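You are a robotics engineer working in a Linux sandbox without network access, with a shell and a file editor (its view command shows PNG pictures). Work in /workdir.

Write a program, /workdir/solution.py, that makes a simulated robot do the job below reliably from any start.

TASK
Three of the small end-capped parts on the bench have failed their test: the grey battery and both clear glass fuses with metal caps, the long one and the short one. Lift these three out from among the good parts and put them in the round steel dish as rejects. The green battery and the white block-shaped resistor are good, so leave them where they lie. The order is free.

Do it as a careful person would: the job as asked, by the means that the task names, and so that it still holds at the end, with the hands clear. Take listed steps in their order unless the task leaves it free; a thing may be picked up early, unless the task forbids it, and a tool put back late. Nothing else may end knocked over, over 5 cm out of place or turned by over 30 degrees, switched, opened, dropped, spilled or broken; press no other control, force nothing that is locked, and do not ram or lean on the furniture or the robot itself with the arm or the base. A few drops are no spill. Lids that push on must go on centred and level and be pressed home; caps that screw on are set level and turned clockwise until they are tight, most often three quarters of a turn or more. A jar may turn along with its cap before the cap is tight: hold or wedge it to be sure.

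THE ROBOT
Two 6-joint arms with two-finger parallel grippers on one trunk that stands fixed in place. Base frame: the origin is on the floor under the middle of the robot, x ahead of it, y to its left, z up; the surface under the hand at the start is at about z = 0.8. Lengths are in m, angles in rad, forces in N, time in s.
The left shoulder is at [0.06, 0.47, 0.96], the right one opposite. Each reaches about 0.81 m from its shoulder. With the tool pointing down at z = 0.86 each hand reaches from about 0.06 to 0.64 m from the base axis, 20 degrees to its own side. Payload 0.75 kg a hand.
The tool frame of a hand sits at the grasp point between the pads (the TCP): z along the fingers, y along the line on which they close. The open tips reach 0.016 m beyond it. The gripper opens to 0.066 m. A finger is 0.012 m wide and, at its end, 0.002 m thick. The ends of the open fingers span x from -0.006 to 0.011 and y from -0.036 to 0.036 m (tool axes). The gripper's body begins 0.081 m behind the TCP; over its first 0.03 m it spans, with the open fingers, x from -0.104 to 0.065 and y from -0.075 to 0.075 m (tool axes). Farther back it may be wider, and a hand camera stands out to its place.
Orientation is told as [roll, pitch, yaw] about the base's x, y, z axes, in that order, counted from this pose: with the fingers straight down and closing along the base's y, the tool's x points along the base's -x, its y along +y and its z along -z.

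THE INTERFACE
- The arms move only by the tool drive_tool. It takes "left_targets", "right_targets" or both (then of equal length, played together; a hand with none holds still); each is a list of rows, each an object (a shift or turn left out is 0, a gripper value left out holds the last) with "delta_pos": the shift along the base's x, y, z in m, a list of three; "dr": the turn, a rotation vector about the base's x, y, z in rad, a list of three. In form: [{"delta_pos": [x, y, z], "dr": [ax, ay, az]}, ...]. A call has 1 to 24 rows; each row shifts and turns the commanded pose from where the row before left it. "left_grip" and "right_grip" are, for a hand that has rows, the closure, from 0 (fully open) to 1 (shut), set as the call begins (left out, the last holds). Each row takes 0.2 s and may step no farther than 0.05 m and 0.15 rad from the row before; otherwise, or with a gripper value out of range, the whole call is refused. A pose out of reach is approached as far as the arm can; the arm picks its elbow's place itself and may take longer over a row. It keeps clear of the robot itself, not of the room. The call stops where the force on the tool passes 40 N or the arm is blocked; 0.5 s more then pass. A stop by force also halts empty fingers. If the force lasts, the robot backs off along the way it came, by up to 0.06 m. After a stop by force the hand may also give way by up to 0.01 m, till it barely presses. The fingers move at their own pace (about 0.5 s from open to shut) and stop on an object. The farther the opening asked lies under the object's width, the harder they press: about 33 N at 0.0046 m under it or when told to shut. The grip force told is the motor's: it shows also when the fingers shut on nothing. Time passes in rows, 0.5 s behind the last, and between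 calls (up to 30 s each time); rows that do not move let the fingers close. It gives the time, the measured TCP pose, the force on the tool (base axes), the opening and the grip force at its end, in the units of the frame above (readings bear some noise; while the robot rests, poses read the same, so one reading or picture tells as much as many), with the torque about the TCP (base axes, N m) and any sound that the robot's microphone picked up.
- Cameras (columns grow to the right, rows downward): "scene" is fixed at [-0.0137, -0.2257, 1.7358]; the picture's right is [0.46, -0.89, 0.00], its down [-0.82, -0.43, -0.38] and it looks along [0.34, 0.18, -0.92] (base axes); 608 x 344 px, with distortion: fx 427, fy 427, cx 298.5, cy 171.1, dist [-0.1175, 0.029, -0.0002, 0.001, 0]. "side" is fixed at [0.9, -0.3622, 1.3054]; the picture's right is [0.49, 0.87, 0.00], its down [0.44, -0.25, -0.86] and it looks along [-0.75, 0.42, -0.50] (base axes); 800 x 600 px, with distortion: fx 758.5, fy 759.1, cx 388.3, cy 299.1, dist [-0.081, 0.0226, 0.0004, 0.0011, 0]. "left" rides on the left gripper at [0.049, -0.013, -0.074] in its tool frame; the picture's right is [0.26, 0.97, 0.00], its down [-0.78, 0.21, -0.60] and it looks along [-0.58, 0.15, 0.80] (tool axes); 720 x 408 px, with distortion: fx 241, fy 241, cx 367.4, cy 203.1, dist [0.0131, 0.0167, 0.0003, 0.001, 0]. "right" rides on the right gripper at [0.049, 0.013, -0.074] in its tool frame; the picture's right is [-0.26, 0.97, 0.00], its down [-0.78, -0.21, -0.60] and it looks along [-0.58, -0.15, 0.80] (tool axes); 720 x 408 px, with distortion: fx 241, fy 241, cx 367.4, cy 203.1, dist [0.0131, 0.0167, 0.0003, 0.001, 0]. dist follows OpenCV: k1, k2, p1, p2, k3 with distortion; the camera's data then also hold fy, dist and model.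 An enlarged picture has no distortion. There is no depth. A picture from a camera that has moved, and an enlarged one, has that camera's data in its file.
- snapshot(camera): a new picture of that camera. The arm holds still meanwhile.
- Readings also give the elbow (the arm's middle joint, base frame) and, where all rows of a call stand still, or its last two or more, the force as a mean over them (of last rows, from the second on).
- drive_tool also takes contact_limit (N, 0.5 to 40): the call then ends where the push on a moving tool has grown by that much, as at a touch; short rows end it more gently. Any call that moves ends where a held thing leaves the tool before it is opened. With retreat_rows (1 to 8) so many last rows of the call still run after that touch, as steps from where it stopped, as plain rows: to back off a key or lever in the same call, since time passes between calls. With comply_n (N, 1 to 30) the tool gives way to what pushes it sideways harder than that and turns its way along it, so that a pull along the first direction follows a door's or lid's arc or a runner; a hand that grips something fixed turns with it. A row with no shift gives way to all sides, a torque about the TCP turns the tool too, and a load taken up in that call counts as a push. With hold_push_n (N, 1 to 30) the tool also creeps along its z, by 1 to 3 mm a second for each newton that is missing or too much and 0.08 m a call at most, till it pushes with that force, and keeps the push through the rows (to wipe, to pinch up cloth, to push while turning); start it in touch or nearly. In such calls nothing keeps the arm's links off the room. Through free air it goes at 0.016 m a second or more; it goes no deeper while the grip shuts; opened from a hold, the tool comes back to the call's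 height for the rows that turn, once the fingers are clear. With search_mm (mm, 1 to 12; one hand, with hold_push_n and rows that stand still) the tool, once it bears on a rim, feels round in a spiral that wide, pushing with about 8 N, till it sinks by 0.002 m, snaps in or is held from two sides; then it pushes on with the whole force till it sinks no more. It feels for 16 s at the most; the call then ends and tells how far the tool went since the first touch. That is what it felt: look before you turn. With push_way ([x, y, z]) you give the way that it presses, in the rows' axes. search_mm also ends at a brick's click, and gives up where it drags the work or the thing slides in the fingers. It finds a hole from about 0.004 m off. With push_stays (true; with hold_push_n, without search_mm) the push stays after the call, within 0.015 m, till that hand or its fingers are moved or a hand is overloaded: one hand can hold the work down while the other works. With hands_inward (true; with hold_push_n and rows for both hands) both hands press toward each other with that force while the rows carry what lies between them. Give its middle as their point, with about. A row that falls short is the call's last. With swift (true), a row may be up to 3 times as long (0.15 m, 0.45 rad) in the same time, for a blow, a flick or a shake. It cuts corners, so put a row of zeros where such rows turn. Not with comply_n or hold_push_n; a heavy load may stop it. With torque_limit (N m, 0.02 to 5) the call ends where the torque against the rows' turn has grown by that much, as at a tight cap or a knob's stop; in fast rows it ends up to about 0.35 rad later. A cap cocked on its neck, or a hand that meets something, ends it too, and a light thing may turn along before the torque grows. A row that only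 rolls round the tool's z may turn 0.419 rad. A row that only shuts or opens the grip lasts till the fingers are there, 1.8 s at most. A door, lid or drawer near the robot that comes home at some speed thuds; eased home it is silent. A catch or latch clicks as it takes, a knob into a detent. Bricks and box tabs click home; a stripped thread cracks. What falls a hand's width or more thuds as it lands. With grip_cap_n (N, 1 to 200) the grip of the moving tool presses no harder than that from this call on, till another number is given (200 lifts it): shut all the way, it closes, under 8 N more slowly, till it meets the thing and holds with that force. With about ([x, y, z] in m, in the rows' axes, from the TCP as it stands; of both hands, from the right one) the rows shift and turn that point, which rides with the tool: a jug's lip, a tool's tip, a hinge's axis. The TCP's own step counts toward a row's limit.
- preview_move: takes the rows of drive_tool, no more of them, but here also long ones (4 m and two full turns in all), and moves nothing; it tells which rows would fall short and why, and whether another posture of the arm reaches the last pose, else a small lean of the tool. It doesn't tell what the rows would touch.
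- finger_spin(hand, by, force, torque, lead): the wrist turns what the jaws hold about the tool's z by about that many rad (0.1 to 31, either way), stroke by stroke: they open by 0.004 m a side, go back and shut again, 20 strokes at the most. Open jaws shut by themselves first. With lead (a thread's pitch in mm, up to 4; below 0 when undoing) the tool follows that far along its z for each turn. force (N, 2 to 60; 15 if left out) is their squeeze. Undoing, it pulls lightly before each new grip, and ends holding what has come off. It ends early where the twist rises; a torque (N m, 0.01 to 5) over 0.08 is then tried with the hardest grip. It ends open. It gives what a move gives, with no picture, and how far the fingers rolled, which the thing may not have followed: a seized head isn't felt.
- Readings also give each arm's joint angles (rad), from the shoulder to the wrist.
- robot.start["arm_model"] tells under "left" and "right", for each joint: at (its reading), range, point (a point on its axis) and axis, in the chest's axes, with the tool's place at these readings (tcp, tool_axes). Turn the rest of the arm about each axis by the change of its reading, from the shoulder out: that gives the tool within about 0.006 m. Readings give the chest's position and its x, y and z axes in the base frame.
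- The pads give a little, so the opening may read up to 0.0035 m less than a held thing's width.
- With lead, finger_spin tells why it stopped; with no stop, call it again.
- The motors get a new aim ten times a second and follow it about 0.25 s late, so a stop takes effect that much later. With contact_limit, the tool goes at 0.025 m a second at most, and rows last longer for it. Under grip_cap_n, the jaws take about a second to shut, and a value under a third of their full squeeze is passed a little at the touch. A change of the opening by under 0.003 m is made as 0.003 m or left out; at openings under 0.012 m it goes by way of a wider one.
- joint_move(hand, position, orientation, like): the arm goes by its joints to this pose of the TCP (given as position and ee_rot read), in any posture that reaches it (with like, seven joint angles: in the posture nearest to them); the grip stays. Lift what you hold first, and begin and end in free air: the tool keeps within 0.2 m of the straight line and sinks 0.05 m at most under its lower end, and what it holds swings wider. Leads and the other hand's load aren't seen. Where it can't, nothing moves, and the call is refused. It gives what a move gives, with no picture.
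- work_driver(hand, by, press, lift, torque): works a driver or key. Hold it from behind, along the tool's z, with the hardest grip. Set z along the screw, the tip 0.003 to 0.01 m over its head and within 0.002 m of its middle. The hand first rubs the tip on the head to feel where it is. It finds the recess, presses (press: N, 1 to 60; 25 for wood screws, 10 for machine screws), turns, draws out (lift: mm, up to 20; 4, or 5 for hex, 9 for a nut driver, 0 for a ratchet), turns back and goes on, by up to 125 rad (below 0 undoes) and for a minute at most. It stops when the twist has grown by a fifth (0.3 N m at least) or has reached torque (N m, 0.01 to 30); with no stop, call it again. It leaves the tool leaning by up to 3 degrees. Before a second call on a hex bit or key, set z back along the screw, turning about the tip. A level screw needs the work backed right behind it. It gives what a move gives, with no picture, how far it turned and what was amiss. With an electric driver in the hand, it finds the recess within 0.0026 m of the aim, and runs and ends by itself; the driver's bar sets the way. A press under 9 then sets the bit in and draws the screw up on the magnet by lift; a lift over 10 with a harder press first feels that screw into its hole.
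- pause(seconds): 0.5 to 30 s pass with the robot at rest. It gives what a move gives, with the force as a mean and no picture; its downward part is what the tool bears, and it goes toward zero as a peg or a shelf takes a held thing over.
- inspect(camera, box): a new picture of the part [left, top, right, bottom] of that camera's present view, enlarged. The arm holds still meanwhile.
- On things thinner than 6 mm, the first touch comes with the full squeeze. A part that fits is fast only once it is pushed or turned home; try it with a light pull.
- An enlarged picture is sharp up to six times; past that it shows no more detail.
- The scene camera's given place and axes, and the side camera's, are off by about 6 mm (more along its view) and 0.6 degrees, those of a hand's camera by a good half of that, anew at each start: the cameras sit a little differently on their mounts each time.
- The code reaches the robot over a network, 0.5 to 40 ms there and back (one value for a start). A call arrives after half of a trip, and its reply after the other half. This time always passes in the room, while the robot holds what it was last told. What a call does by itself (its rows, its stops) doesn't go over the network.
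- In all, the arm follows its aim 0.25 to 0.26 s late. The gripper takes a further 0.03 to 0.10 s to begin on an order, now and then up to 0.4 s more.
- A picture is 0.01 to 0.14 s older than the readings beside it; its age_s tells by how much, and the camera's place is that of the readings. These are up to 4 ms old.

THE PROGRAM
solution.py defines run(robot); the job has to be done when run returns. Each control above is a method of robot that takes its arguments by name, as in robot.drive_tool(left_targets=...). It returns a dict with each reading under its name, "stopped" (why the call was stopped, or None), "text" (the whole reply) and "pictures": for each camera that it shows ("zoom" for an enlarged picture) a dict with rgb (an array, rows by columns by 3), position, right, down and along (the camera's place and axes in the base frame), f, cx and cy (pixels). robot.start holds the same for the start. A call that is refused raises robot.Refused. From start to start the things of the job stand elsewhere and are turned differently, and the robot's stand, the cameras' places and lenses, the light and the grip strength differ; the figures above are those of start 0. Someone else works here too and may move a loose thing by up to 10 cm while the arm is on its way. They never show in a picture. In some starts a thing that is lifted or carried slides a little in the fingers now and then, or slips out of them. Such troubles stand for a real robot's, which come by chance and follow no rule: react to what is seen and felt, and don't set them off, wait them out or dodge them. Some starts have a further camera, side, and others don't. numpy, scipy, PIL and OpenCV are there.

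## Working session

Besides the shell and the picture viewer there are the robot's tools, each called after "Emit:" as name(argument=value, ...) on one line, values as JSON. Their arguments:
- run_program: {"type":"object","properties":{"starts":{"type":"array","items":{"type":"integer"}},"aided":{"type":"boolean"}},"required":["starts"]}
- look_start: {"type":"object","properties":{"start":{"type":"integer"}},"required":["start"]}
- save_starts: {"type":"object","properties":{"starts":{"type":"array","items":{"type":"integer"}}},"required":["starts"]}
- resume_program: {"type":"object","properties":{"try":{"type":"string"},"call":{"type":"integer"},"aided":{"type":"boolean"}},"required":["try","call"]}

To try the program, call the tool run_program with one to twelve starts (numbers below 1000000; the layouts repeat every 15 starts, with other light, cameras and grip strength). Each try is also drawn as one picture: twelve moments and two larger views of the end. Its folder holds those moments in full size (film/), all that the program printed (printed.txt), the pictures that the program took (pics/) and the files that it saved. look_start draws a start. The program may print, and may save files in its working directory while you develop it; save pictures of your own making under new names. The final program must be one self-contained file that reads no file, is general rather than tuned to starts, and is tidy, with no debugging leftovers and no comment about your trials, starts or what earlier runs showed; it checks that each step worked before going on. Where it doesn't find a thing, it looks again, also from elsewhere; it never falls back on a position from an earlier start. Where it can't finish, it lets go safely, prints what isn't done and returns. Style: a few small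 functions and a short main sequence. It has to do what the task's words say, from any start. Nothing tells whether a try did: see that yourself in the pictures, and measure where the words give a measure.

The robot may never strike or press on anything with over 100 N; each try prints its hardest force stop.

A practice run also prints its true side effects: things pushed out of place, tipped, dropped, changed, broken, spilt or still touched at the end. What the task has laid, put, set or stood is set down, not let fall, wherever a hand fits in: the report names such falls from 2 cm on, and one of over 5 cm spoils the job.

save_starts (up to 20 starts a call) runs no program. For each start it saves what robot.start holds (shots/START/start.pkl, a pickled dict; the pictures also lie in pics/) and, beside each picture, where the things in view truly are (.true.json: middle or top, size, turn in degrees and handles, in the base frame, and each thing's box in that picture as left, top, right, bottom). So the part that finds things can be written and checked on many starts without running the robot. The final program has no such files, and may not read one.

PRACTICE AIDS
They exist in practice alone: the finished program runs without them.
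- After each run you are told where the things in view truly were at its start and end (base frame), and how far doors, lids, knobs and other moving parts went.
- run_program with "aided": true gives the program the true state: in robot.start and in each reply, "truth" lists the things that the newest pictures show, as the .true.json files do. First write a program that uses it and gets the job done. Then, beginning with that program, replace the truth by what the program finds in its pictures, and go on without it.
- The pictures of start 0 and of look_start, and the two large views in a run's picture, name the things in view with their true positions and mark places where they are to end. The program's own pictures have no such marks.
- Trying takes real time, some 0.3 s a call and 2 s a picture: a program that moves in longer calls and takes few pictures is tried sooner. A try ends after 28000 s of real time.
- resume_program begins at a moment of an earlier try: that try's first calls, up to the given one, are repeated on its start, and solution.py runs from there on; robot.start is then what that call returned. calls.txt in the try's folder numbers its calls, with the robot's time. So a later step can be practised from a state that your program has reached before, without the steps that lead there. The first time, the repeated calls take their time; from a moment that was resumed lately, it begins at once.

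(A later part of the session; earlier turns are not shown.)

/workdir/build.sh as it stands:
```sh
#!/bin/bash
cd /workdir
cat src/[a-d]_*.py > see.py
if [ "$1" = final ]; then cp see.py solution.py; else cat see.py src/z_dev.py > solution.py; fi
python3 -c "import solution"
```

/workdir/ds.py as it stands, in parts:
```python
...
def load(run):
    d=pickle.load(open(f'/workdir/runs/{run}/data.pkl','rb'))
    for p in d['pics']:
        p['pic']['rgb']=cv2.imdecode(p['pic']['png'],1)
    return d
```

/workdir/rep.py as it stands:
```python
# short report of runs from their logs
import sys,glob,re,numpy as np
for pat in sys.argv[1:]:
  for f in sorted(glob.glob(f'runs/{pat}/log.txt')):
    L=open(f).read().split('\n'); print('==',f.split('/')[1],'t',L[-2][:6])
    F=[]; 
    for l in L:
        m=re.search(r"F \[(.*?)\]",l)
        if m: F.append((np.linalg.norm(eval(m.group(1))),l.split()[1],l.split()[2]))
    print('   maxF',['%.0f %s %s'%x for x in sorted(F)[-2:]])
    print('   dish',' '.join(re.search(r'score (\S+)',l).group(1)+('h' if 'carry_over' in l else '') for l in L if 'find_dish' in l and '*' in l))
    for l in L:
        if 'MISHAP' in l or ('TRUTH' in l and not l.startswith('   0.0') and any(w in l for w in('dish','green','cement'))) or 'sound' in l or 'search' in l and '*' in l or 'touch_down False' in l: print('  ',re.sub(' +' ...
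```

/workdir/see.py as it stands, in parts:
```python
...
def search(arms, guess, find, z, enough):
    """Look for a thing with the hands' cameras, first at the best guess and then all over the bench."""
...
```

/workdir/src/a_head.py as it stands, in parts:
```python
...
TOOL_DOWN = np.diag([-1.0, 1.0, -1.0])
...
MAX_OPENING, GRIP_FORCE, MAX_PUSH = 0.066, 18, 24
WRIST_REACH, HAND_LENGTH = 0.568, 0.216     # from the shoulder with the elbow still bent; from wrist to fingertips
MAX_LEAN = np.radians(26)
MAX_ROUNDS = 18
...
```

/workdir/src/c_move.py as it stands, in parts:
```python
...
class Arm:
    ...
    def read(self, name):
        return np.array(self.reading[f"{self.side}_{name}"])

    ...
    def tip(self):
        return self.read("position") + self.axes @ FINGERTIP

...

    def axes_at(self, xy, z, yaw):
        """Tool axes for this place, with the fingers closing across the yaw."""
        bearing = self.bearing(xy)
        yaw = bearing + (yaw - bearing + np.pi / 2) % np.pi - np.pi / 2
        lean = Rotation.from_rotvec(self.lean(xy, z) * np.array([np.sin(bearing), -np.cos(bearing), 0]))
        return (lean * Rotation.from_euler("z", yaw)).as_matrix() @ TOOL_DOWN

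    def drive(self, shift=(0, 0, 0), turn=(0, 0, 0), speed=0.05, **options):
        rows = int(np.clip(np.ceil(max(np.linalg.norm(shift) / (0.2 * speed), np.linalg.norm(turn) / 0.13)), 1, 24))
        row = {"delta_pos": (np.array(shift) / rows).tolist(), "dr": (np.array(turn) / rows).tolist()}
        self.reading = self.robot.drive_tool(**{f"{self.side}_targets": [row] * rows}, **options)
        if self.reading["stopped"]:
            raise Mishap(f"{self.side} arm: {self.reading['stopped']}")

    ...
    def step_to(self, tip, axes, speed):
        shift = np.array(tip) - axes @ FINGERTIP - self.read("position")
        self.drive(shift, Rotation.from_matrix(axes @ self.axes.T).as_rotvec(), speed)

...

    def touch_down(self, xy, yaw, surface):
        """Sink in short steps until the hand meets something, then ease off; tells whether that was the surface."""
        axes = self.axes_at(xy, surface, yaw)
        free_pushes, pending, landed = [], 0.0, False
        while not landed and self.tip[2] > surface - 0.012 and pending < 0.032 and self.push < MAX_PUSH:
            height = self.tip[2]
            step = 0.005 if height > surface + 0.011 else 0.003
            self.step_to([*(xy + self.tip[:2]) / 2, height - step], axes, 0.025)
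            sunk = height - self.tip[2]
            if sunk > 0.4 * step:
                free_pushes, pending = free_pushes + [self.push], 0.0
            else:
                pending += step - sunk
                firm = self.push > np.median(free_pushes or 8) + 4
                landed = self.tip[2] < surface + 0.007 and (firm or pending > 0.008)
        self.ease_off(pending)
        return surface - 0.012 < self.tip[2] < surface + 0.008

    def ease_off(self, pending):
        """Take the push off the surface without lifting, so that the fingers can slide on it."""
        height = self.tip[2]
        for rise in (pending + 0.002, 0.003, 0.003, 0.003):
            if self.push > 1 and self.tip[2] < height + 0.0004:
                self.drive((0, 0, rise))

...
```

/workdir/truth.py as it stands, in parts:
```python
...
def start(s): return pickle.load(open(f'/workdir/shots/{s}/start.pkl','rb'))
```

```bash
cd /workdir && python3 rep.py '006*' | awk '!/does not get to/ || n++<2'; n=$(grep -n "does not get" runs/006_start12/log.txt | head -1 | cut -d: -f1); sed -n "$((n-32)),$((n+12))p" runs/006_start12/log.txt | cut -c1-190
```

```text
== 006_start10 t  259.4
   maxF ['22 #29 pick_up/line_up', '28 #198 set_down/touch_down']
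   dish 0.75 0.75 0.54h 0.76 0.76 0.52h 0.76 0.53h 0.76
    31.5 ! MISHAP the grey battery is not where it was seen
    134.3 ! MISHAP the fingers missed the long fuse
    201.6 TRUTH steel parts dish [0.277, -0.258, 0.821] 87.0 0
== 006_start11 t  163.1
   maxF ['28 #167 set_down/touch_down', '29 #111 set_down/touch_down']
   dish 0.99 0.55h 0.99 0.53h 0.99 0.50h 0.99
== 006_start12 t  229.3
   maxF ['30 #149 set_down/touch_down', '32 #89 set_down/touch_down']
   dish 0.99 0.99 0.50h 0.99 0.52h 0.99
    31.6 ! MISHAP the grey battery is not where it was seen
    178.8 ! MISHAP the left arm does not get to its place
    184.4 ! MISHAP the left arm does not get to its place
== 006_start13 t  172.5
   maxF ['31 #56 set_down/touch_down', '31 #114 set_down/touch_down']
   dish 0.98 0.55h 0.98 0.52h 0.98 0.52h 0.98
== 006_start14 t  197.1
   maxF ['32 #84 set_down/carry_to', '39 #73 pick_up/touch_down']
   dish 0.99 0.99 0.48h 0.99 0.50h 0.99 0.51h 0.99
    27.6 ! MISHAP the grey battery is not where it was seen
== 006_start19 t  198.9
   maxF ['31 #218 set_down/open_to', '38 #220 set_down/rise_to']
   dish 0.99 0.99 0.40h 0.99 0.38h 0.99 0.36h 0.99
    30.6 ! MISHAP the grey battery is not where it was seen
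 144.5  #160 touch_down/ease_off l d [0.0, 0.0, 3.0] [0.3435, -0.0567, 0.832] [0.0, -0.155, -1.075] F [-0.3, 2.5, 3.2] op 0.0048 17.1  
 145.3  #161 touch_down/ease_off l d [0.0, 0.0, 3.0] [0.3426, -0.0548, 0.8322] [0.0, -0.147, -1.075] F [-8.6, 14.8, 0.8] op 0.0048 16.9  
 145.3 * set_down/touch_down True tip [0.3418, -0.0534, 0.8158]
 145.3       TRUTH grey penlight cell [0.371, -0.069, 0.821] 90.0 4
 145.3       TRUTH long glass fuse [0.336, -0.057, 0.817] 119.0 21
 147.1  #162 set_down/open_to l d [0.0, 0.0, 0.0] [0.3424, -0.0545, 0.8322] [0.001, -0.145, -1.077] F [2.9, -5.9, 1.4] op 0.0199 0.1  
 148.4  #163 set_down/rise_to l d [0.0, 0.0, 46.2] [0.34, -0.0498, 0.8529] [0.002, -0.094, -1.077] F [-1.9, 5.3, -8.9] op 0.0199 0.1  
 149.6  #164 set_down/rise_to l d [2.4, -4.7, 25.5] [0.3428, -0.0557, 0.8765] [0.0, -0.135, -1.075] F [-2.0, 1.2, -8.8] op 0.0199 0.0  
 149.6 * move_part long fuse None
 150.7  #165 park/rise_to l d [0.0, 0.0, 31.9] [0.3443, -0.058, 0.9096] [0.001, -0.141, -1.075] F [-2.6, 4.9, -8.4] op 0.0199 0.0  
 154.9  #166 clear_hands/park l d [-40.3, 669.1, 136.4] [0.3077, 0.6054, 1.0758] [-0.009, -0.058, -0.007] F [-9.5, -5.9, -9.9] op 0.0199 0.1  
 154.9 * survey/find_dish xy [0.3288, -0.0872] yaw 0 score 0.99
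 154.9 * something_new_in_dish True
 154.9 * next_reject/find_part grey battery xy [0.5984, 0.1768] yaw 72 score 0.11
 154.9 * next_reject/find_part long fuse xy [0.6224, 0.324] yaw 54 score 0.00
 154.9 * next_reject/find_part short fuse xy [0.3408, 0.0776] yaw 36 score 0.95
 154.9 * move_part/spot_in_dish short fuse [-0.018, -0.0236] tip [0.3046, 0.6053, 1.0596]
 163.3  #182 line_up/open_to l d [0.0, 0.0, 0.0] [0.3078, 0.6076, 1.0772] [-0.009, -0.058, -0.004] F [0.4, -0.4, -0.2] op 0.066 0.0  
 167.8  #183 pick_up/line_up l d [29.8, -532.4, -146.2] [0.333, 0.0798, 0.9289] [-0.01, -0.005, -2.503] F [-11.4, 16.9, -2.8] op 0.066 0.0  
 169.2  #184 pick_up/line_up l d [4.6, -4.6, -37.9] [0.3389, 0.0721, 0.8963] [0.005, -0.002, -2.52] F [2.4, -3.9, 6.0] op 0.066 0.0  
 170.0  #185 pick_up/line_up l d [-1.3, 3.1, -5.3] [0.3379, 0.0749, 0.8896] [0.001, 0.002, -2.522] F [3.2, -5.8, 5.5] op 0.066 0.0  
 170.0 * sight_from_hand/find_part short fuse xy [0.3468, 0.0844] yaw 36 score 0.79
 170.0 * line_up/sight_from_hand short fuse xy [0.3468, 0.0844] yaw 36 score 0.79 tip [0.3412, 0.0772, 0.8736]
 172.0  #187 line_up/open_to l d [0.0, 0.0, 0.0] [0.3375, 0.0755, 0.8878] [0.001, 0.002, -2.522] F [3.2, -6.4, 2.9] op 0.024 0.0  
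 175.0  #188 pick_up/line_up l d [12.5, 11.3, 3.2] [0.3425, 0.0823, 0.8873] [0.007, -0.014, 2.29] F [-9.2, 13.7, -1.6] op 0.024 0.1  
 175.7  #189 pick_up/line_up l d [7.5, 4.5, 3.7] [0.343, 0.0825, 0.8874] [0.0, -0.012, 2.285] F [-8.8, 12.6, -0.2] op 0.024 0.0  
 176.4  #190 pick_up/line_up l d [7.0, 4.3, 3.6] [0.3424, 0.082, 0.8874] [0.0, -0.012, 2.283] F [-6.2, 9.1, 0.5] op 0.024 0.0  
 176.4 * sight_from_hand/find_part short fuse xy [0.3464, 0.084] yaw 36 score 0.80
 176.4 * line_up/sight_from_hand short fuse xy [0.3464, 0.084] yaw 36 score 0.80 tip [0.3449, 0.0791, 0.8714]
 177.3  #192 pick_up/line_up l d [7.2, 4.4, -36.4] [0.3419, 0.0814, 0.8874] [0.0, -0.013, 2.281] F [-7.4, 9.6, -0.1] op 0.024 0.0  
 178.1  #193 pick_up/line_up l d [7.7, 5.0, -36.4] [0.3414, 0.0808, 0.8874] [-0.009, -0.013, 2.274] F [-5.8, 9.5, 0.1] op 0.024 0.0  
 178.8  #194 pick_up/line_up l d [8.2, 5.6, -36.4] [0.3414, 0.0807, 0.8874] [-0.009, -0.011, 2.274] F [-6.0, 8.8, 0.3] op 0.024 0.1  
 178.8 ! MISHAP the left arm does not get to its place
 179.8  #195 park/rise_to l d [0.0, 0.0, 20.6] [0.3402, 0.082, 0.8961] [-0.01, -0.035, 2.274] F [-5.0, 7.8, -6.3] op 0.024 0.1  
 180.7  #196 park/rise_to l d [1.2, -1.3, 11.9] [0.3404, 0.0822, 0.9001] [-0.014, -0.033, 2.271] F [-1.1, 2.8, -9.4] op 0.024 0.1  
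 181.5  #197 park/rise_to l d [1.0, -1.5, 7.9] [0.3417, 0.0803, 0.908] [-0.012, -0.012, 2.271] F [1.2, -0.8, -7.0] op 0.024 0.0  
 182.2  #198 clear_hands/park l d [-37.7, 530.8, 138.0] [0.342, 0.0797, 0.9113] [-0.011, -0.005, 2.271] F [6.4, -9.3, -2.8] op 0.024 0.0  
 182.9  #199 clear_hands/park l d [-38.0, 531.4, 134.7] [0.3422, 0.0796, 0.9146] [-0.012, 0.009, 2.269] F [13.2, -19.2, 0.8] op 0.024 0.0  
 183.7  #200 clear_hands/park l d [-38.2, 531.5, 131.4] [0.3405, 0.0809, 0.9156] [-0.018, 0.01, 2.264] F [13.9, -18.9, 0.5] op 0.024 0.1  
 184.4  #201 clear_hands/park l d [-36.5, 530.2, 130.4] [0.3392, 0.0832, 0.916] [-0.023, 0.01, 2.262] F [13.9, -18.9, 0.5] op 0.024 0.1  
 184.4 ! MISHAP the left arm does not get to its place
 185.2  #202 clear_hands/park l d [-35.2, 527.9, 130.0] [0.3379, 0.0849, 0.9165] [-0.023, 0.01, 2.26] F [14.2, -18.1, -0.2] op 0.024 0.2  
 185.9  #203 clear_hands/park l d [-33.9, 526.2, 129.5] [0.3376, 0.0857, 0.9174] [-0.036, 0.012, 2.251] F [12.6, -18.4, -1.3] op 0.024 0.0  
 186.7  #204 clear_hands/park l d [-33.6, 525.4, 128.6] [0.3356, 0.0876, 0.9179] [-0.037, 0.009, 2.251] F [13.5, -18.2, -0.6] op 0.024 0.1  
 187.4  #205 clear_hands/park l d [-31.6, 523.5, 128.1] [0.3344, 0.0896, 0.9186] [-0.042, 0.011, 2.248] F [13.9, -17.7, -0.1] op 0.024 0.0  
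```

```bash
cd /workdir && ls runs/006_start12 | head; grep -n "^18[3-9]\|^19[0-9]" runs/006_start12/calls.txt | cut -c1-400 | head -20; python3 - <<'E'
import pickle
s=pickle.load(open('shots/12/start.pkl','rb'))
import json
print(json.dumps(s['arm_model']['left'],default=lambda x:x.tolist()))
print(s['text'][:1500])
E
sed -n 1,14p runs/006_start12/log.txt | cut -c1-170
```

```text
calls.txt
data.pkl
film
film.png
log.txt
pics
printed.txt
solution.py
183:183 167.8 s drive_tool
184:184 169.2 s drive_tool
185:185 170.0 s drive_tool
186:186 170.0 s snapshot
187:187 172.0 s drive_tool
188:188 175.0 s drive_tool
189:189 175.7 s drive_tool
190:190 176.4 s drive_tool
191:191 176.5 s snapshot
192:192 177.3 s drive_tool
193:193 178.1 s drive_tool
194:194 178.8 s drive_tool
195:195 179.8 s drive_tool
196:196 180.7 s drive_tool
197:197 181.5 s drive_tool
198:198 182.2 s drive_tool
199:199 182.9 s drive_tool
{"at": [0.55781, -0.04241, 0.0, 1.39242, 0.00087, 1.80327, 0.55606], "range": [[-3.05433, 3.05433], [-1.81514, 1.22173], [0.0, 0.0], [0.03491, 3.10669], [-3.05433, 3.05433], [-1.8326, 2.19911], [-3.05433, 3.05433]], "point": [[0.06, 0.47, -0.048], [0.06, 0.47, 0.0], [0.06, 0.47, 0.0], [0.0997, 0.4452, 0.3023], [0.2652, 0.3419, 0.346], [0.348, 0.2903, 0.3679], [0.3469, 0.2909, 0.2632]], "axis": [[0.0, 0.0, -1.0], [0.5294, 0.8484, 0.0], [0.0, 0.0, 0.0], [0.5294, 0.8484, 0.0], [-0.8278, 0.5166, -0.219], [0.5295, 0.8483, -0.0008], [0.0103, -0.0055, 0.9999]], "slides": [false, false, false, false, false, false, false], "tcp": [0.346, 0.2914, 0.1682], "tool_axes": [[-1.0, 0.0013, 0.0095], [0.0013, 1.0, 0.0055], [-0.0095, 0.0055, -0.9999]]}
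time_s: 0.0
left_position: [0.346, 0.2915, 1.1282]
left_ee_rot: [0.005, 0.009, -0.002]
left_wrist_force: [0.3, 1.4, 0.9]
left_ft_torque: [-0.03, -0.03, -0.01]
left_opening: 0.066
left_gripper_force: 0.2
left_joint angles: [0.559, -0.042, 0.0, 1.393, 0.0, 1.803, 0.557]
left_elbow: [0.1, 0.445, 1.2619]
right_position: [0.3451, -0.0765, 1.0265]
right_ee_rot: [-0.011, 0.01, 0.0]
right_wrist_force: [-1.1, -0.1, 0.0]
right_ft_torque: [-0.01, 0.01, 0.02]
right_opening: 0.066
right_gripper_force: 0.0
right_joint angles: [0.942, 0.475, 0.0, 1.007, 0.003, 1.674, 0.942]
right_elbow: [0.172, -0.316, 1.2]
chest position: [-0.0001, 0.0001, 0.9599]
chest axes: [[1.0, 0.0, 0.0], [0.0, 1.0, 0.0], [0.0, 0.0, 1.0]]
   0.0       TRUTH grey penlight cell [0.329, 0.196, 0.807] -150.0 0
   0.0       TRUTH steel parts dish [0.333, -0.088, 0.821] -62.0 0
   0.0       TRUTH long glass fuse [0.421, 0.115, 0.803] -168.0 0
   0.0       TRUTH short glass fuse [0.344, 0.079, 0.803] -143.0 0
   0.0       TRUTH green penlight cell [0.361, 0.138, 0.807] -152.0 0
   0.0       TRUTH cement power resistor [0.413, 0.458, 0.804] -165.0 0
   2.4  #1 clear_hands/park l d [-42.0, 319.6, -82.2] [0.3016, 0.6075, 1.0546] [-0.005, -0.01, 0.002] F [-1.3, -1.0, 4.1] op 0.066 0.0  
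   5.7  #2 clear_hands/park r d [-41.1, -534.4, 19.5] [0.3029, -0.609, 1.0531] [0.023, 0.0, 0.0] F [-8.8, 6.9, -9.0] op 0.066 0.0  
   7.3  #3 find_own_fingertips/open_to l d [0.0, 0.0, 0.0] [0.3018, 0.6097, 1.0519] [-0.011, -0.005, 0.002] F [-1.6, -0.7, 1.3] op 0.0312 0.1  
   8.0  #4 survey/find_own_fingertips l d [0.0, 0.0, 0.0] [0.3018, 0.6097, 1.0518] [-0.011, -0.005, 0.002] F [-2.5, -0.9, 1.0] op 0.0312 0.1  
   8.0 * find_own_fingertips/find_fingertips [0.2949, 0.6092, 1.0358]
   9.7  #6 find_own_fingertips/open_to r d [0.0, 0.0, 0.0] [0.3027, -0.6115, 1.0535] [0.028, -0.003, -0.003] F [-5.4, 3.9, -2.1] op 0.0324 0.0  
  10.4  #7 survey/find_own_fingertips r d [0.0, 0.0, 0.0] [0.3028, -0.6114, 1.0535] [0.03, -0.003, -0.003] F [-1.9, 1.0, -0.7] op 0.0293 0.2  
  10.4 * find_own_fingertips/find_fingertips [0.2998, -0.6097, 1.0375]
```

```bash
cd /workdir && show(){ n=$(grep -n " #$2 " runs/$1/log.txt | head -1 | cut -d: -f1); sed -n "$((n-$3)),$((n+$4))p" runs/$1/log.txt | cut -c1-170 | sed 's/  */ /g'; echo; }; show 006_start14 73 12 16; show 006_start19 220 14 2; n=$(grep -n "fingers missed" runs/006_start10/log.txt | head -1 | cut -d: -f1); sed -n "$((n-24)),$((n+1))p" runs/006_start10/log.txt | cut -c1-170| sed 's/  */ /g'
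```

```text
 50.1 #63 pick_up/line_up l d [-1.8, -0.7, -6.4] [0.244, 0.4341, 0.8593] [0.002, -0.005, 0.106] F [2.2, 1.4, 7.8] op 0.0324 0.0 
 50.1 * sight_from_hand/find_part grey battery xy [0.241, 0.433] yaw 6 score 0.98
 50.1 * line_up/sight_from_hand grey battery xy [0.241, 0.433] yaw 6 score 0.98 tip [0.2401, 0.4337, 0.8433]
 51.1 #65 pick_up/line_up l d [1.0, -0.7, -19.3] [0.2454, 0.434, 0.8402] [0.002, -0.004, 0.106] F [0.9, -2.0, 7.3] op 0.0324 0.0 
 51.1 * sight_from_hand/find_part grey battery xy [0.2416, 0.4312] yaw 6 score 0.96
 51.1 * line_up/sight_from_hand grey battery xy [0.2416, 0.4312] yaw 6 score 0.96 tip [0.2415, 0.4336, 0.8242]
 52.1 #67 pick_up/touch_down l d [0.1, -1.2, -5.0] [0.246, 0.4335, 0.8351] [-0.003, 0.003, 0.105] F [1.8, -0.7, 8.3] op 0.0324 0.2 
 53.0 #68 pick_up/touch_down l d [-0.2, -1.0, -5.0] [0.2465, 0.4324, 0.8298] [-0.005, 0.003, 0.105] F [1.2, 1.0, 8.9] op 0.0324 0.0 
 53.9 #69 pick_up/touch_down l d [-0.5, -0.4, -5.0] [0.2453, 0.4319, 0.825] [0.003, 0.002, 0.108] F [0.2, 0.5, 8.2] op 0.0324 0.0 
 54.6 #70 pick_up/touch_down l d [0.1, -0.1, -3.0] [0.2458, 0.4315, 0.8224] [0.001, -0.002, 0.101] F [0.7, 0.1, 8.3] op 0.0324 0.1 
 55.4 #71 pick_up/touch_down l d [-0.1, 0.1, -3.0] [0.2456, 0.4317, 0.8188] [0.001, -0.002, 0.101] F [1.7, 0.1, 8.6] op 0.0324 0.0 
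 56.3 #72 pick_up/touch_down l d [0.0, -0.0, -3.0] [0.2454, 0.4317, 0.8166] [0.002, -0.005, 0.105] F [-2.4, 4.0, 15.6] op 0.0328 0.1 
 57.0 #73 pick_up/touch_down l d [0.1, -0.0, -3.0] [0.2456, 0.4317, 0.8165] [-0.003, -0.005, 0.107] F [-4.9, 1.1, 38.7] op 0.0331 2.4 
 57.7 #74 touch_down/ease_off l d [0.0, 0.0, 4.9] [0.2454, 0.4319, 0.8165] [-0.005, -0.003, 0.107] F [-0.2, -0.1, 13.1] op 0.0324 0.2 
 58.4 #75 touch_down/ease_off l d [0.0, 0.0, 3.0] [0.2423, 0.4323, 0.8166] [-0.002, 0.012, 0.101] F [0.9, -1.8, -3.7] op 0.0324 0.0 
 58.4 * pick_up/touch_down True tip [0.2381, 0.4318, 0.8006]
 58.4 * sight_from_hand/find_part grey battery xy [0.241, 0.4306] yaw 6 score 0.81
 58.4 * pick_up/sight_from_hand grey battery xy [0.241, 0.4306] yaw 6 score 0.81 tip [0.2381, 0.4318, 0.8006]
 58.4 TRUTH grey penlight cell [0.242, 0.431, 0.807] 10.0 64
 60.0 #77 pick_up/open_to l d [0.0, 0.0, 0.0] [0.2417, 0.4324, 0.8168] [0.0, 0.017, 0.107] F [-2.5, -0.1, 0.4] op 0.0133 17.2 
 60.8 #78 move_part/pick_up l d [0.0, 0.0, 0.0] [0.2417, 0.4324, 0.8169] [0.0, 0.017, 0.107] F [-2.9, 0.5, -0.5] op 0.0133 17.9 
 60.8 TRUTH grey penlight cell [0.238, 0.429, 0.864] 9.0 65
 62.5 #79 pick_up/rise_to l d [0.0, 0.0, 61.0] [0.2385, 0.4321, 0.8736] [0.007, 0.031, 0.11] F [1.0, -0.1, -12.0] op 0.0133 15.4 
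 62.5 TRUTH grey penlight cell [0.306, 0.086, 0.871] -58.0 66
 66.2 #80 carry_over_dish/carry_to l d [68.0, -344.9, 3.4] [0.3104, 0.0906, 0.8793] [-0.012, -0.009, -1.07] F [-8.7, 14.7, -1.4] op 0.0133 15.9 
 66.2 TRUTH grey penlight cell [0.328, -0.035, 0.865] -60.0 66
 68.1 #81 carry_over_dish/carry_to l d [20.1, -120.3, -2.1] [0.3326, -0.0303, 0.8733] [0.0, -0.037, -1.082] F [-13.2, 25.3, -1.6] op 0.0133 15.6 
 68.1 * carry_over_dish/find_dish xy [0.3412, -0.0436] yaw 0 score 0.48
 68.1 TRUTH grey penlight cell [0.356, -0.04, 0.863] -57.0 66

 184.4 #211 set_down/carry_to l d [-6.9, -2.5, 1.1] [0.3286, -0.0815, 0.8781] [0.004, -0.272, -1.115] F [0.7, 0.5, 3.0] op 0.005 16.9 
 184.4 TRUTH short glass fuse [0.333, -0.074, 0.833] -71.0 17
 185.7 #212 move_part/set_down l d [-0.5, 1.4, -31.4] [0.3265, -0.0815, 0.8521] [-0.005, -0.249, -1.119] F [-2.9, 6.7, 1.9] op 0.005 16.6 
 185.7 TRUTH short glass fuse [0.334, -0.071, 0.824] -71.0 15
 186.4 #213 move_part/set_down l d [1.6, 1.4, -5.4] [0.3266, -0.079, 0.8424] [-0.002, -0.223, -1.117] F [-13.6, 26.9, 0.5] op 0.005 16.7 
 186.4 TRUTH short glass fuse [0.334, -0.072, 0.821] -71.0 15
 187.2 #214 set_down/touch_down l d [0.7, -0.6, -3.0] [0.3273, -0.0801, 0.8395] [-0.002, -0.223, -1.117] F [-13.6, 27.7, -1.1] op 0.005 16.4 
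 188.0 #215 set_down/touch_down l d [0.4, -0.1, -3.0] [0.3282, -0.0814, 0.8364] [0.002, -0.234, -1.119] F [1.7, -5.0, 4.6] op 0.005 16.4 
 188.7 #216 set_down/touch_down l d [0.0, 0.5, -3.0] [0.3283, -0.0815, 0.8364] [0.002, -0.234, -1.119] F [5.7, -11.8, 8.5] op 0.005 16.7 
 189.7 #217 touch_down/ease_off l d [0.0, 0.0, 5.0] [0.3278, -0.08, 0.8384] [0.002, -0.223, -1.119] F [-11.1, 21.2, 0.3] op 0.005 16.1 
 189.7 * set_down/touch_down True tip [0.3277, -0.0797, 0.8219]
 189.7 TRUTH short glass fuse [0.335, -0.072, 0.817] -70.0 5
 190.7 #218 set_down/open_to l d [0.0, 0.0, 0.0] [0.3275, -0.0796, 0.8387] [0.001, -0.218, -1.119] F [-14.5, 27.3, 0.4] op 0.019 0.0 
 192.0 #219 set_down/rise_to l d [0.0, 0.0, 39.8] [0.3271, -0.0784, 0.8638] [0.002, -0.195, -1.119] F [-7.5, 14.8, -5.8] op 0.019 0.0 
 192.9 #220 set_down/rise_to l d [0.4, -1.2, 14.7] [0.3279, -0.0802, 0.8671] [0.0, -0.208, -1.117] F [15.7, -34.4, -0.9] op 0.019 0.0 
 193.7 #221 set_down/rise_to l d [-0.4, 0.6, 11.4] [0.3283, -0.0805, 0.8781] [0.002, -0.22, -1.119] F [12.2, -25.7, -2.5] op 0.019 0.0 
 193.7 * move_part short fuse None

 112.9 #118 pick_up/line_up r d [0.8, -1.0, -4.8] [0.2472, -0.0078, 0.8824] [-0.022, 0.0, -0.314] F [4.8, 15.6, 1.5] op 0.0231 0.0 
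 113.6 #119 pick_up/line_up r d [0.6, -0.6, 8.6] [0.2478, -0.0085, 0.8839] [-0.01, 0.003, -0.321] F [6.2, 19.2, -0.6] op 0.0231 0.0 
 113.6 * sight_from_hand/find_part long fuse xy [0.2432, -0.0096] yaw 156 score 0.99
 113.6 * line_up/sight_from_hand long fuse xy [0.2432, -0.0096] yaw 156 score 0.99 tip [0.2439, -0.0074, 0.8679]
 119.0 #121 pick_up/line_up r d [-8.3, 0.5, -31.9] [0.2424, -0.0093, 0.8702] [0.06, 0.001, 2.716] F [-4.1, -8.0, 2.1] op 0.0231 0.0 
 120.0 #122 pick_up/line_up r d [-2.9, 1.3, -18.2] [0.2395, -0.0079, 0.8473] [0.012, 0.0, 2.726] F [4.1, 9.3, 2.1] op 0.0231 0.1 
 120.7 #123 pick_up/line_up r d [0.0, -0.1, 4.7] [0.2387, -0.009, 0.844] [0.012, 0.0, 2.726] F [7.0, 15.9, -1.5] op 0.0231 0.1 
 120.7 * sight_from_hand/find_part long fuse xy [0.2424, -0.008] yaw 162 score 0.74
 120.7 * line_up/sight_from_hand long fuse xy [0.2424, -0.008] yaw 162 score 0.74 tip [0.2423, -0.0108, 0.828]
 126.1 #125 pick_up/line_up r d [7.5, -0.2, -12.0] [0.2453, -0.008, 0.8437] [-0.052, -0.003, -0.309] F [-6.4, -14.9, 1.0] op 0.0231 0.0 
 127.0 #126 pick_up/line_up r d [0.9, -1.2, -11.7] [0.2455, -0.0094, 0.8259] [-0.018, 0.005, -0.321] F [4.2, 11.4, 0.7] op 0.0231 0.0 
 127.7 #127 pick_up/line_up r d [0.7, 0.2, 6.1] [0.246, -0.0109, 0.8227] [-0.017, 0.0, -0.316] F [6.1, 14.9, -3.5] op 0.0231 0.0 
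 127.7 * sight_from_hand/find_part long fuse xy [0.2408, -0.008] yaw 162 score 0.99
 127.7 * line_up/sight_from_hand long fuse xy [0.2408, -0.008] yaw 162 score 0.99 tip [0.2421, -0.0099, 0.8067]
 128.6 #129 pick_up/touch_down r d [-0.7, 0.7, -3.0] [0.2457, -0.0106, 0.8191] [0.002, 0.0, -0.309] F [7.7, 19.5, -4.6] op 0.0231 0.1 
 129.3 #130 pick_up/touch_down r d [-0.5, 0.7, -3.0] [0.2458, -0.0103, 0.8183] [0.006, 0.0, -0.316] F [8.1, 17.6, -3.6] op 0.0231 0.1 
 130.1 #131 pick_up/touch_down r d [-0.6, 0.6, -3.0] [0.2451, -0.0103, 0.8181] [0.005, -0.003, -0.316] F [-0.2, -1.4, -4.1] op 0.0231 0.0 
 130.8 #132 pick_up/touch_down r d [-0.2, 0.6, -3.0] [0.2449, -0.0083, 0.8198] [0.01, 0.002, -0.318] F [-4.5, -12.4, -1.7] op 0.0231 0.0 
 130.8 * pick_up/touch_down True tip [0.2411, -0.0069, 0.8038]
 130.8 * sight_from_hand/find_part long fuse xy [0.2412, -0.0076] yaw 162 score 0.99
 130.8 * pick_up/sight_from_hand long fuse xy [0.2412, -0.0076] yaw 162 score 0.99 tip [0.2411, -0.0069, 0.8038]
 132.4 #134 pick_up/open_to r d [0.0, 0.0, 0.0] [0.2453, -0.0065, 0.8221] [0.016, 0.002, -0.313] F [-3.1, -4.5, -0.7] op 0.0 0.4 
 133.1 #135 move_part/pick_up r d [0.0, 0.0, 0.0] [0.2453, -0.0064, 0.8222] [0.017, 0.002, -0.313] F [-2.8, -5.9, 0.6] op 0.0 0.1 
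 134.3 #136 pick_up/open_to r d [0.0, 0.0, 0.0] [0.2452, -0.0063, 0.8222] [0.017, 0.004, -0.314] F [-2.4, -5.2, -0.7] op 0.0241 0.1 
 134.3 ! MISHAP the fingers missed the long fuse
 136.4 #137 park/rise_to r d [0.0, 0.0, 85.8] [0.2449, -0.0081, 0.8918] [-0.017, 0.005, -0.314] F [-0.7, -1.3, -7.9] op 0.0241 0.0 
```

```bash
cd /workdir && cat > t20.py <<'E'
import sys,glob,re,numpy as np
for pat in sys.argv[1:]:
  for f in sorted(glob.glob(f'runs/{pat}/log.txt')):
    seq=[]; 
    for l in open(f):
        m=re.search(r"#\d+ (\S+) (.) d (\[.*?\]) (\[.*?\]) (\[.*?\]) F (\[.*?\])",l)
        if m:
            d,p,r,F=[eval(m.group(i)) for i in (3,4,5,6)]
            if m.group(1).endswith('/touch_down'): seq.append('%.1f/%.0f'%(1e3*(z-p[2]),F[2])); who=m.group(1)[:3]
            elif m.group(1).endswith('ease_off'): seq.append('e%.0f'%F[2])
            else: last=F[2]
            z=p[2]
        elif 'touch_down' in l and '*' in l:
            print(f.split('/')[1][4:],who,'(%.0f)'%last,' '.join(seq),re.search(r'(\S+)\]',l).group(1)); seq=[]
E
python3 t20.py '006*' '005_start[1789]'
```

```text
start10 pic (5) 5.6/6 5.0/6 4.4/4 3.4/5 5.0/4 0.7/15 e8 e2 e-2 0.8002
start10 set (6) 5.0/7 2.3/6 3.7/6 1.9/8 0.6/18 e6 e-1 0.814
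start10 pic (-4) 3.6/-5 0.8/-4 0.2/-4 -1.7/-2 0.8038
start10 pic (-6) 0.9/-4 -0.1/-3 -0.1/-3 -0.3/-0 -0.2/1 0.0/3 4.0/0 0.4/4 4.2/2 0.1/11 e4 e-2 0.8
start10 set (7) 5.2/6 3.4/6 3.2/6 1.3/10 1.2/19 0.0/28 e15 e5 e-1 0.8139
start10 pic (5) 4.7/5 2.8/6 3.4/5 3.6/5 0.1/10 e5 e0 0.7998
start10 set (3) 4.6/5 3.5/6 2.6/6 2.8/10 0.3/16 e4 e-1 0.8138
start11 pic (5) 5.2/6 4.7/6 5.0/5 4.3/4 3.0/4 1.1/7 0.1/9 e4 e1 e-0 0.8008
start11 set (4) 8.0/-0 2.7/0 1.2/5 e0 0.8292
start11 pic (6) 5.2/6 4.7/6 3.3/6 2.8/5 0.3/15 e6 e0 0.8009
start11 set (0) 2.0/3 3.2/0 -0.1/5 0.1/8 e1 e-1 0.8235
start11 pic (5) 6.0/6 3.0/4 3.8/3 1.2/6 1.6/10 0.0/9 0.0/12 e4 e1 0.8013
start11 set (5) 9.0/-1 2.6/2 2.1/4 0.3/11 e3 e0 0.8193
start12 pic (6) 4.9/6 5.0/6 4.6/6 3.6/6 3.5/6 0.0/13 e3 e-0 0.8007
start12 set (3) 10.0/-1 3.7/2 -0.1/4 e1 0.8221
start12 pic (6) 5.3/5 7.0/4 2.5/4 1.6/6 0.2/9 0.0/13 e3 e0 0.8012
start12 set (4) 9.3/-0 0.9/1 2.2/2 3.6/4 0.9/3 0.5/4 0.2/6 1.4/15 0.0/16 e9 e4 e3 e1 0.8158
start13 pic (5) 5.3/6 5.9/7 4.6/5 3.1/6 3.2/6 3.0/7 0.1/15 e5 e-0 0.7993
start13 set (1) 5.1/0 1.7/2 -1.1/5 1.0/6 e-1 0.8277
start13 pic (6) 6.0/5 3.5/3 3.1/3 2.4/5 2.5/6 0.0/8 0.1/12 e1 e1 0.799
start13 set (2) 6.8/-0 3.8/2 0.1/2 0.6/6 e1 0.825
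start13 pic (3) 4.7/5 2.7/5 2.8/5 2.0/5 1.8/6 0.1/11 e5 e1 e0 0.7994
start13 set (-0) 4.8/1 2.4/3 1.3/4 0.1/6 1.6/9 0.0/6 0.1/6 0.0/7 e2 e0 0.8166
start14 pic (7) 5.1/8 5.3/9 4.8/8 2.6/8 3.6/9 2.2/16 0.1/39 e13 e-4 0.8006
start14 set (-0) 4.8/4 2.7/3 3.5/2 2.3/4 1.2/3 1.4/3 0.8/9 e2 e1 0.8142
start14 pic (5) 4.6/6 4.9/5 3.8/4 3.0/7 0.0/10 e3 e0 0.7996
start14 set (-0) 3.3/2 2.9/2 2.5/1 0.6/5 2.0/6 0.1/3 0.1/9 e2 e-0 0.8151
start14 pic (4) 6.3/5 1.8/5 2.7/5 3.4/5 2.4/8 0.2/16 e11 e5 e1 0.7992
start14 set (-1) 1.8/5 4.7/5 3.9/5 2.1/6 3.4/8 0.0/7 0.1/13 e6 e4 e3 e-1 0.8125
start19 pic (6) 6.1/6 4.4/7 4.5/6 2.8/8 4.7/5 1.2/15 0.1/19 e9 e2 e-1 0.8024
start19 set (-0) 3.5/-0 0.2/6 e2 e-2 0.8283
start19 pic (6) 4.4/6 4.9/6 3.5/6 1.4/10 0.1/17 e6 e2 e-0 0.8017
start19 set (4) 9.0/2 -0.4/6 3.3/8 1.1/7 0.9/4 1.0/6 0.7/8 e3 e0 0.8211
start19 pic (5) 4.2/6 3.7/5 2.5/7 2.8/6 0.3/17 e9 e5 0.8013
start19 set (0) 2.9/-1 3.1/5 0.0/8 e0 0.8219
start1 pic (5) 4.8/5 4.3/7 5.7/7 2.5/6 4.0/6 2.2/8 0.2/18 e10 e2 e-4 0.8002
start1 set (3) 4.0/5 8.2/4 1.8/4 3.3/4 1.0/8 e5 e1 e-1 0.8145
start1 pic (6) 5.3/6 2.3/5 3.4/6 2.8/6 1.6/10 0.0/14 e8 e2 e-2 0.8008
start1 set (1) -0.5/-2 -0.4/5 6.3/-1 1.1/5 5.9/4 6.5/3 1.0/5 4.3/3 0.3/7 e2 e0 0.815
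start1 pic (6) 6.0/5 2.7/6 2.8/4 2.1/5 1.5/8 0.1/14 e5 e1 0.8001
start1 set (5) 5.0/5 5.9/4 1.9/5 2.6/5 2.9/5 1.2/7 0.0/9 0.0/13 e3 e2 e-0 0.8156
start7 pic (6) 3.4/5 5.3/6 9.8/2 6.1/3 0.5/5 0.0/8 0.0/7 e-0 0.7986
start7 set (5) 6.0/6 4.0/8 2.5/6 4.8/7 1.6/11 -0.1/17 e6 e0 0.8142
start7 pic (7) 5.4/5 5.9/6 2.2/6 4.0/7 2.0/13 0.0/16 e9 e2 e0 0.7989
start7 set (3) 4.2/4 4.6/4 2.1/7 2.6/4 1.6/7 3.4/8 0.7/18 e7 e-0 0.8135
start7 pic (7) 5.1/6 6.5/3 1.4/6 2.9/6 1.8/7 0.0/11 e4 e6 e4 e1 0.7988
start7 set (1) 3.9/3 4.0/5 3.3/5 1.6/7 2.6/9 0.0/9 0.1/17 e1 e-1 0.8138
start8 pic (0) 1.0/6 4.0/5 7.1/3 6.0/4 0.5/5 2.3/5 2.4/10 0.1/12 e6 e5 e-2 0.8028
start8 set (6) 6.3/5 4.7/6 2.9/5 4.2/6 1.2/8 0.4/18 e3 e-1 0.8146
start8 pic (6) 5.3/6 2.9/7 4.0/5 2.6/7 0.4/17 e9 e1 0.8013
start8 set (1) 4.3/6 5.3/6 2.4/6 2.8/8 3.2/8 0.2/17 e2 e-1 0.8147
start8 pic (6) 6.7/6 1.5/5 2.1/6 3.2/7 0.4/12 e4 e1 e-2 0.8012
start8 set (4) 5.0/5 4.9/4 2.8/5 1.3/6 2.9/6 0.0/14 e2 e0 0.8145
start9 pic (2) 2.6/4 1.0/3 8.2/1 2.0/5 2.5/5 2.8/5 2.3/5 0.1/7 0.1/6 0.1/14 e1 e1 0.8007
start9 set (3) 4.8/4 3.3/6 3.2/5 1.3/9 3.1/10 0.3/12 e3 e2 e-2 0.8161
start9 pic (6) 6.6/5 3.9/3 3.3/4 1.6/5 0.9/4 0.0/6 0.0/9 e1 e0 0.8002
start9 set (2) 4.5/3 4.3/5 1.7/6 3.7/4 1.3/8 0.5/13 e2 e1 0.8144
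start9 pic (2) 4.1/5 2.4/6 3.4/5 3.8/3 0.0/7 0.1/11 e-1 0.7999
start9 set (3) 6.4/3 4.1/4 1.6/5 1.7/7 3.8/3 0.1/11 e2 e-0 0.814
```

```bash
cd /workdir && python3 - <<'E'
p='src/c_move.py'; s=open(p).read()
a=s.index('    def axes_at'); b=s.index('    def drive')
s=s[:a]+'''    def axes_at(self, xy, z, yaw):
        """Tool axes for this place, with the fingers closing across the yaw.

        Of the two ways round, the one that twists the wrist less is taken; in doubt, the hand stays as it is.
        """
        bearing = self.bearing(xy)
        easiest = 0.8 * bearing + 0.2 * self.read("ee_rot")[2]
        yaw = easiest + (yaw - easiest + np.pi / 2) % np.pi - np.pi / 2
        lean = Rotation.from_rotvec(self.lean(xy, z) * np.array([np.sin(bearing), -np.cos(bearing), 0]))
        return (lean * Rotation.from_euler("z", yaw)).as_matrix() @ TOOL_DOWN

'''+s[b:]
a=s.index('    def touch_down'); b=s.index('    def ease_off')
s=s[:a]+'''    def touch_down(self, xy, yaw, surface):
        """Sink in short steps until the hand meets something, then ease off; tells whether that was the surface."""
        axes = self.axes_at(xy, surface, yaw)
        frictions, pending = [], 0.0        # pushes read while sinking freely; way commanded but not made
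        for _ in range(30):
            height = self.tip[2]
            step = 0.005 if height > surface + 0.011 else 0.003
            self.step_to([*(xy + self.tip[:2]) / 2, height - step], axes, 0.025)
            sunk, extra = height - self.tip[2], self.push - max(np.median(frictions or 8), 4)
            if sunk > 0.4 * step and extra < 6:
                frictions, pending = frictions + [self.push], 0.0
            elif self.push > 2:
                pending += max(step - sunk, 0.0005)
            landed = self.tip[2] < surface + 0.007 and pending > (0 if extra > 4 else 0.008)
            if landed or self.push > MAX_PUSH or pending > 0.03 or self.tip[2] < surface - 0.012:
                break
        self.ease_off(pending)
        return surface - 0.012 < self.tip[2] < surface + 0.008

'''+s[b:]
open(p,'w').write(s)
p='src/a_head.py'; s=open(p).read()
s=s.replace("= 0.568, 0.216","= 0.557, 0.216").replace("np.radians(26)","np.radians(27)")
open(p,'w').write(s)
E
./build.sh && echo ok
```

```text
ok
```

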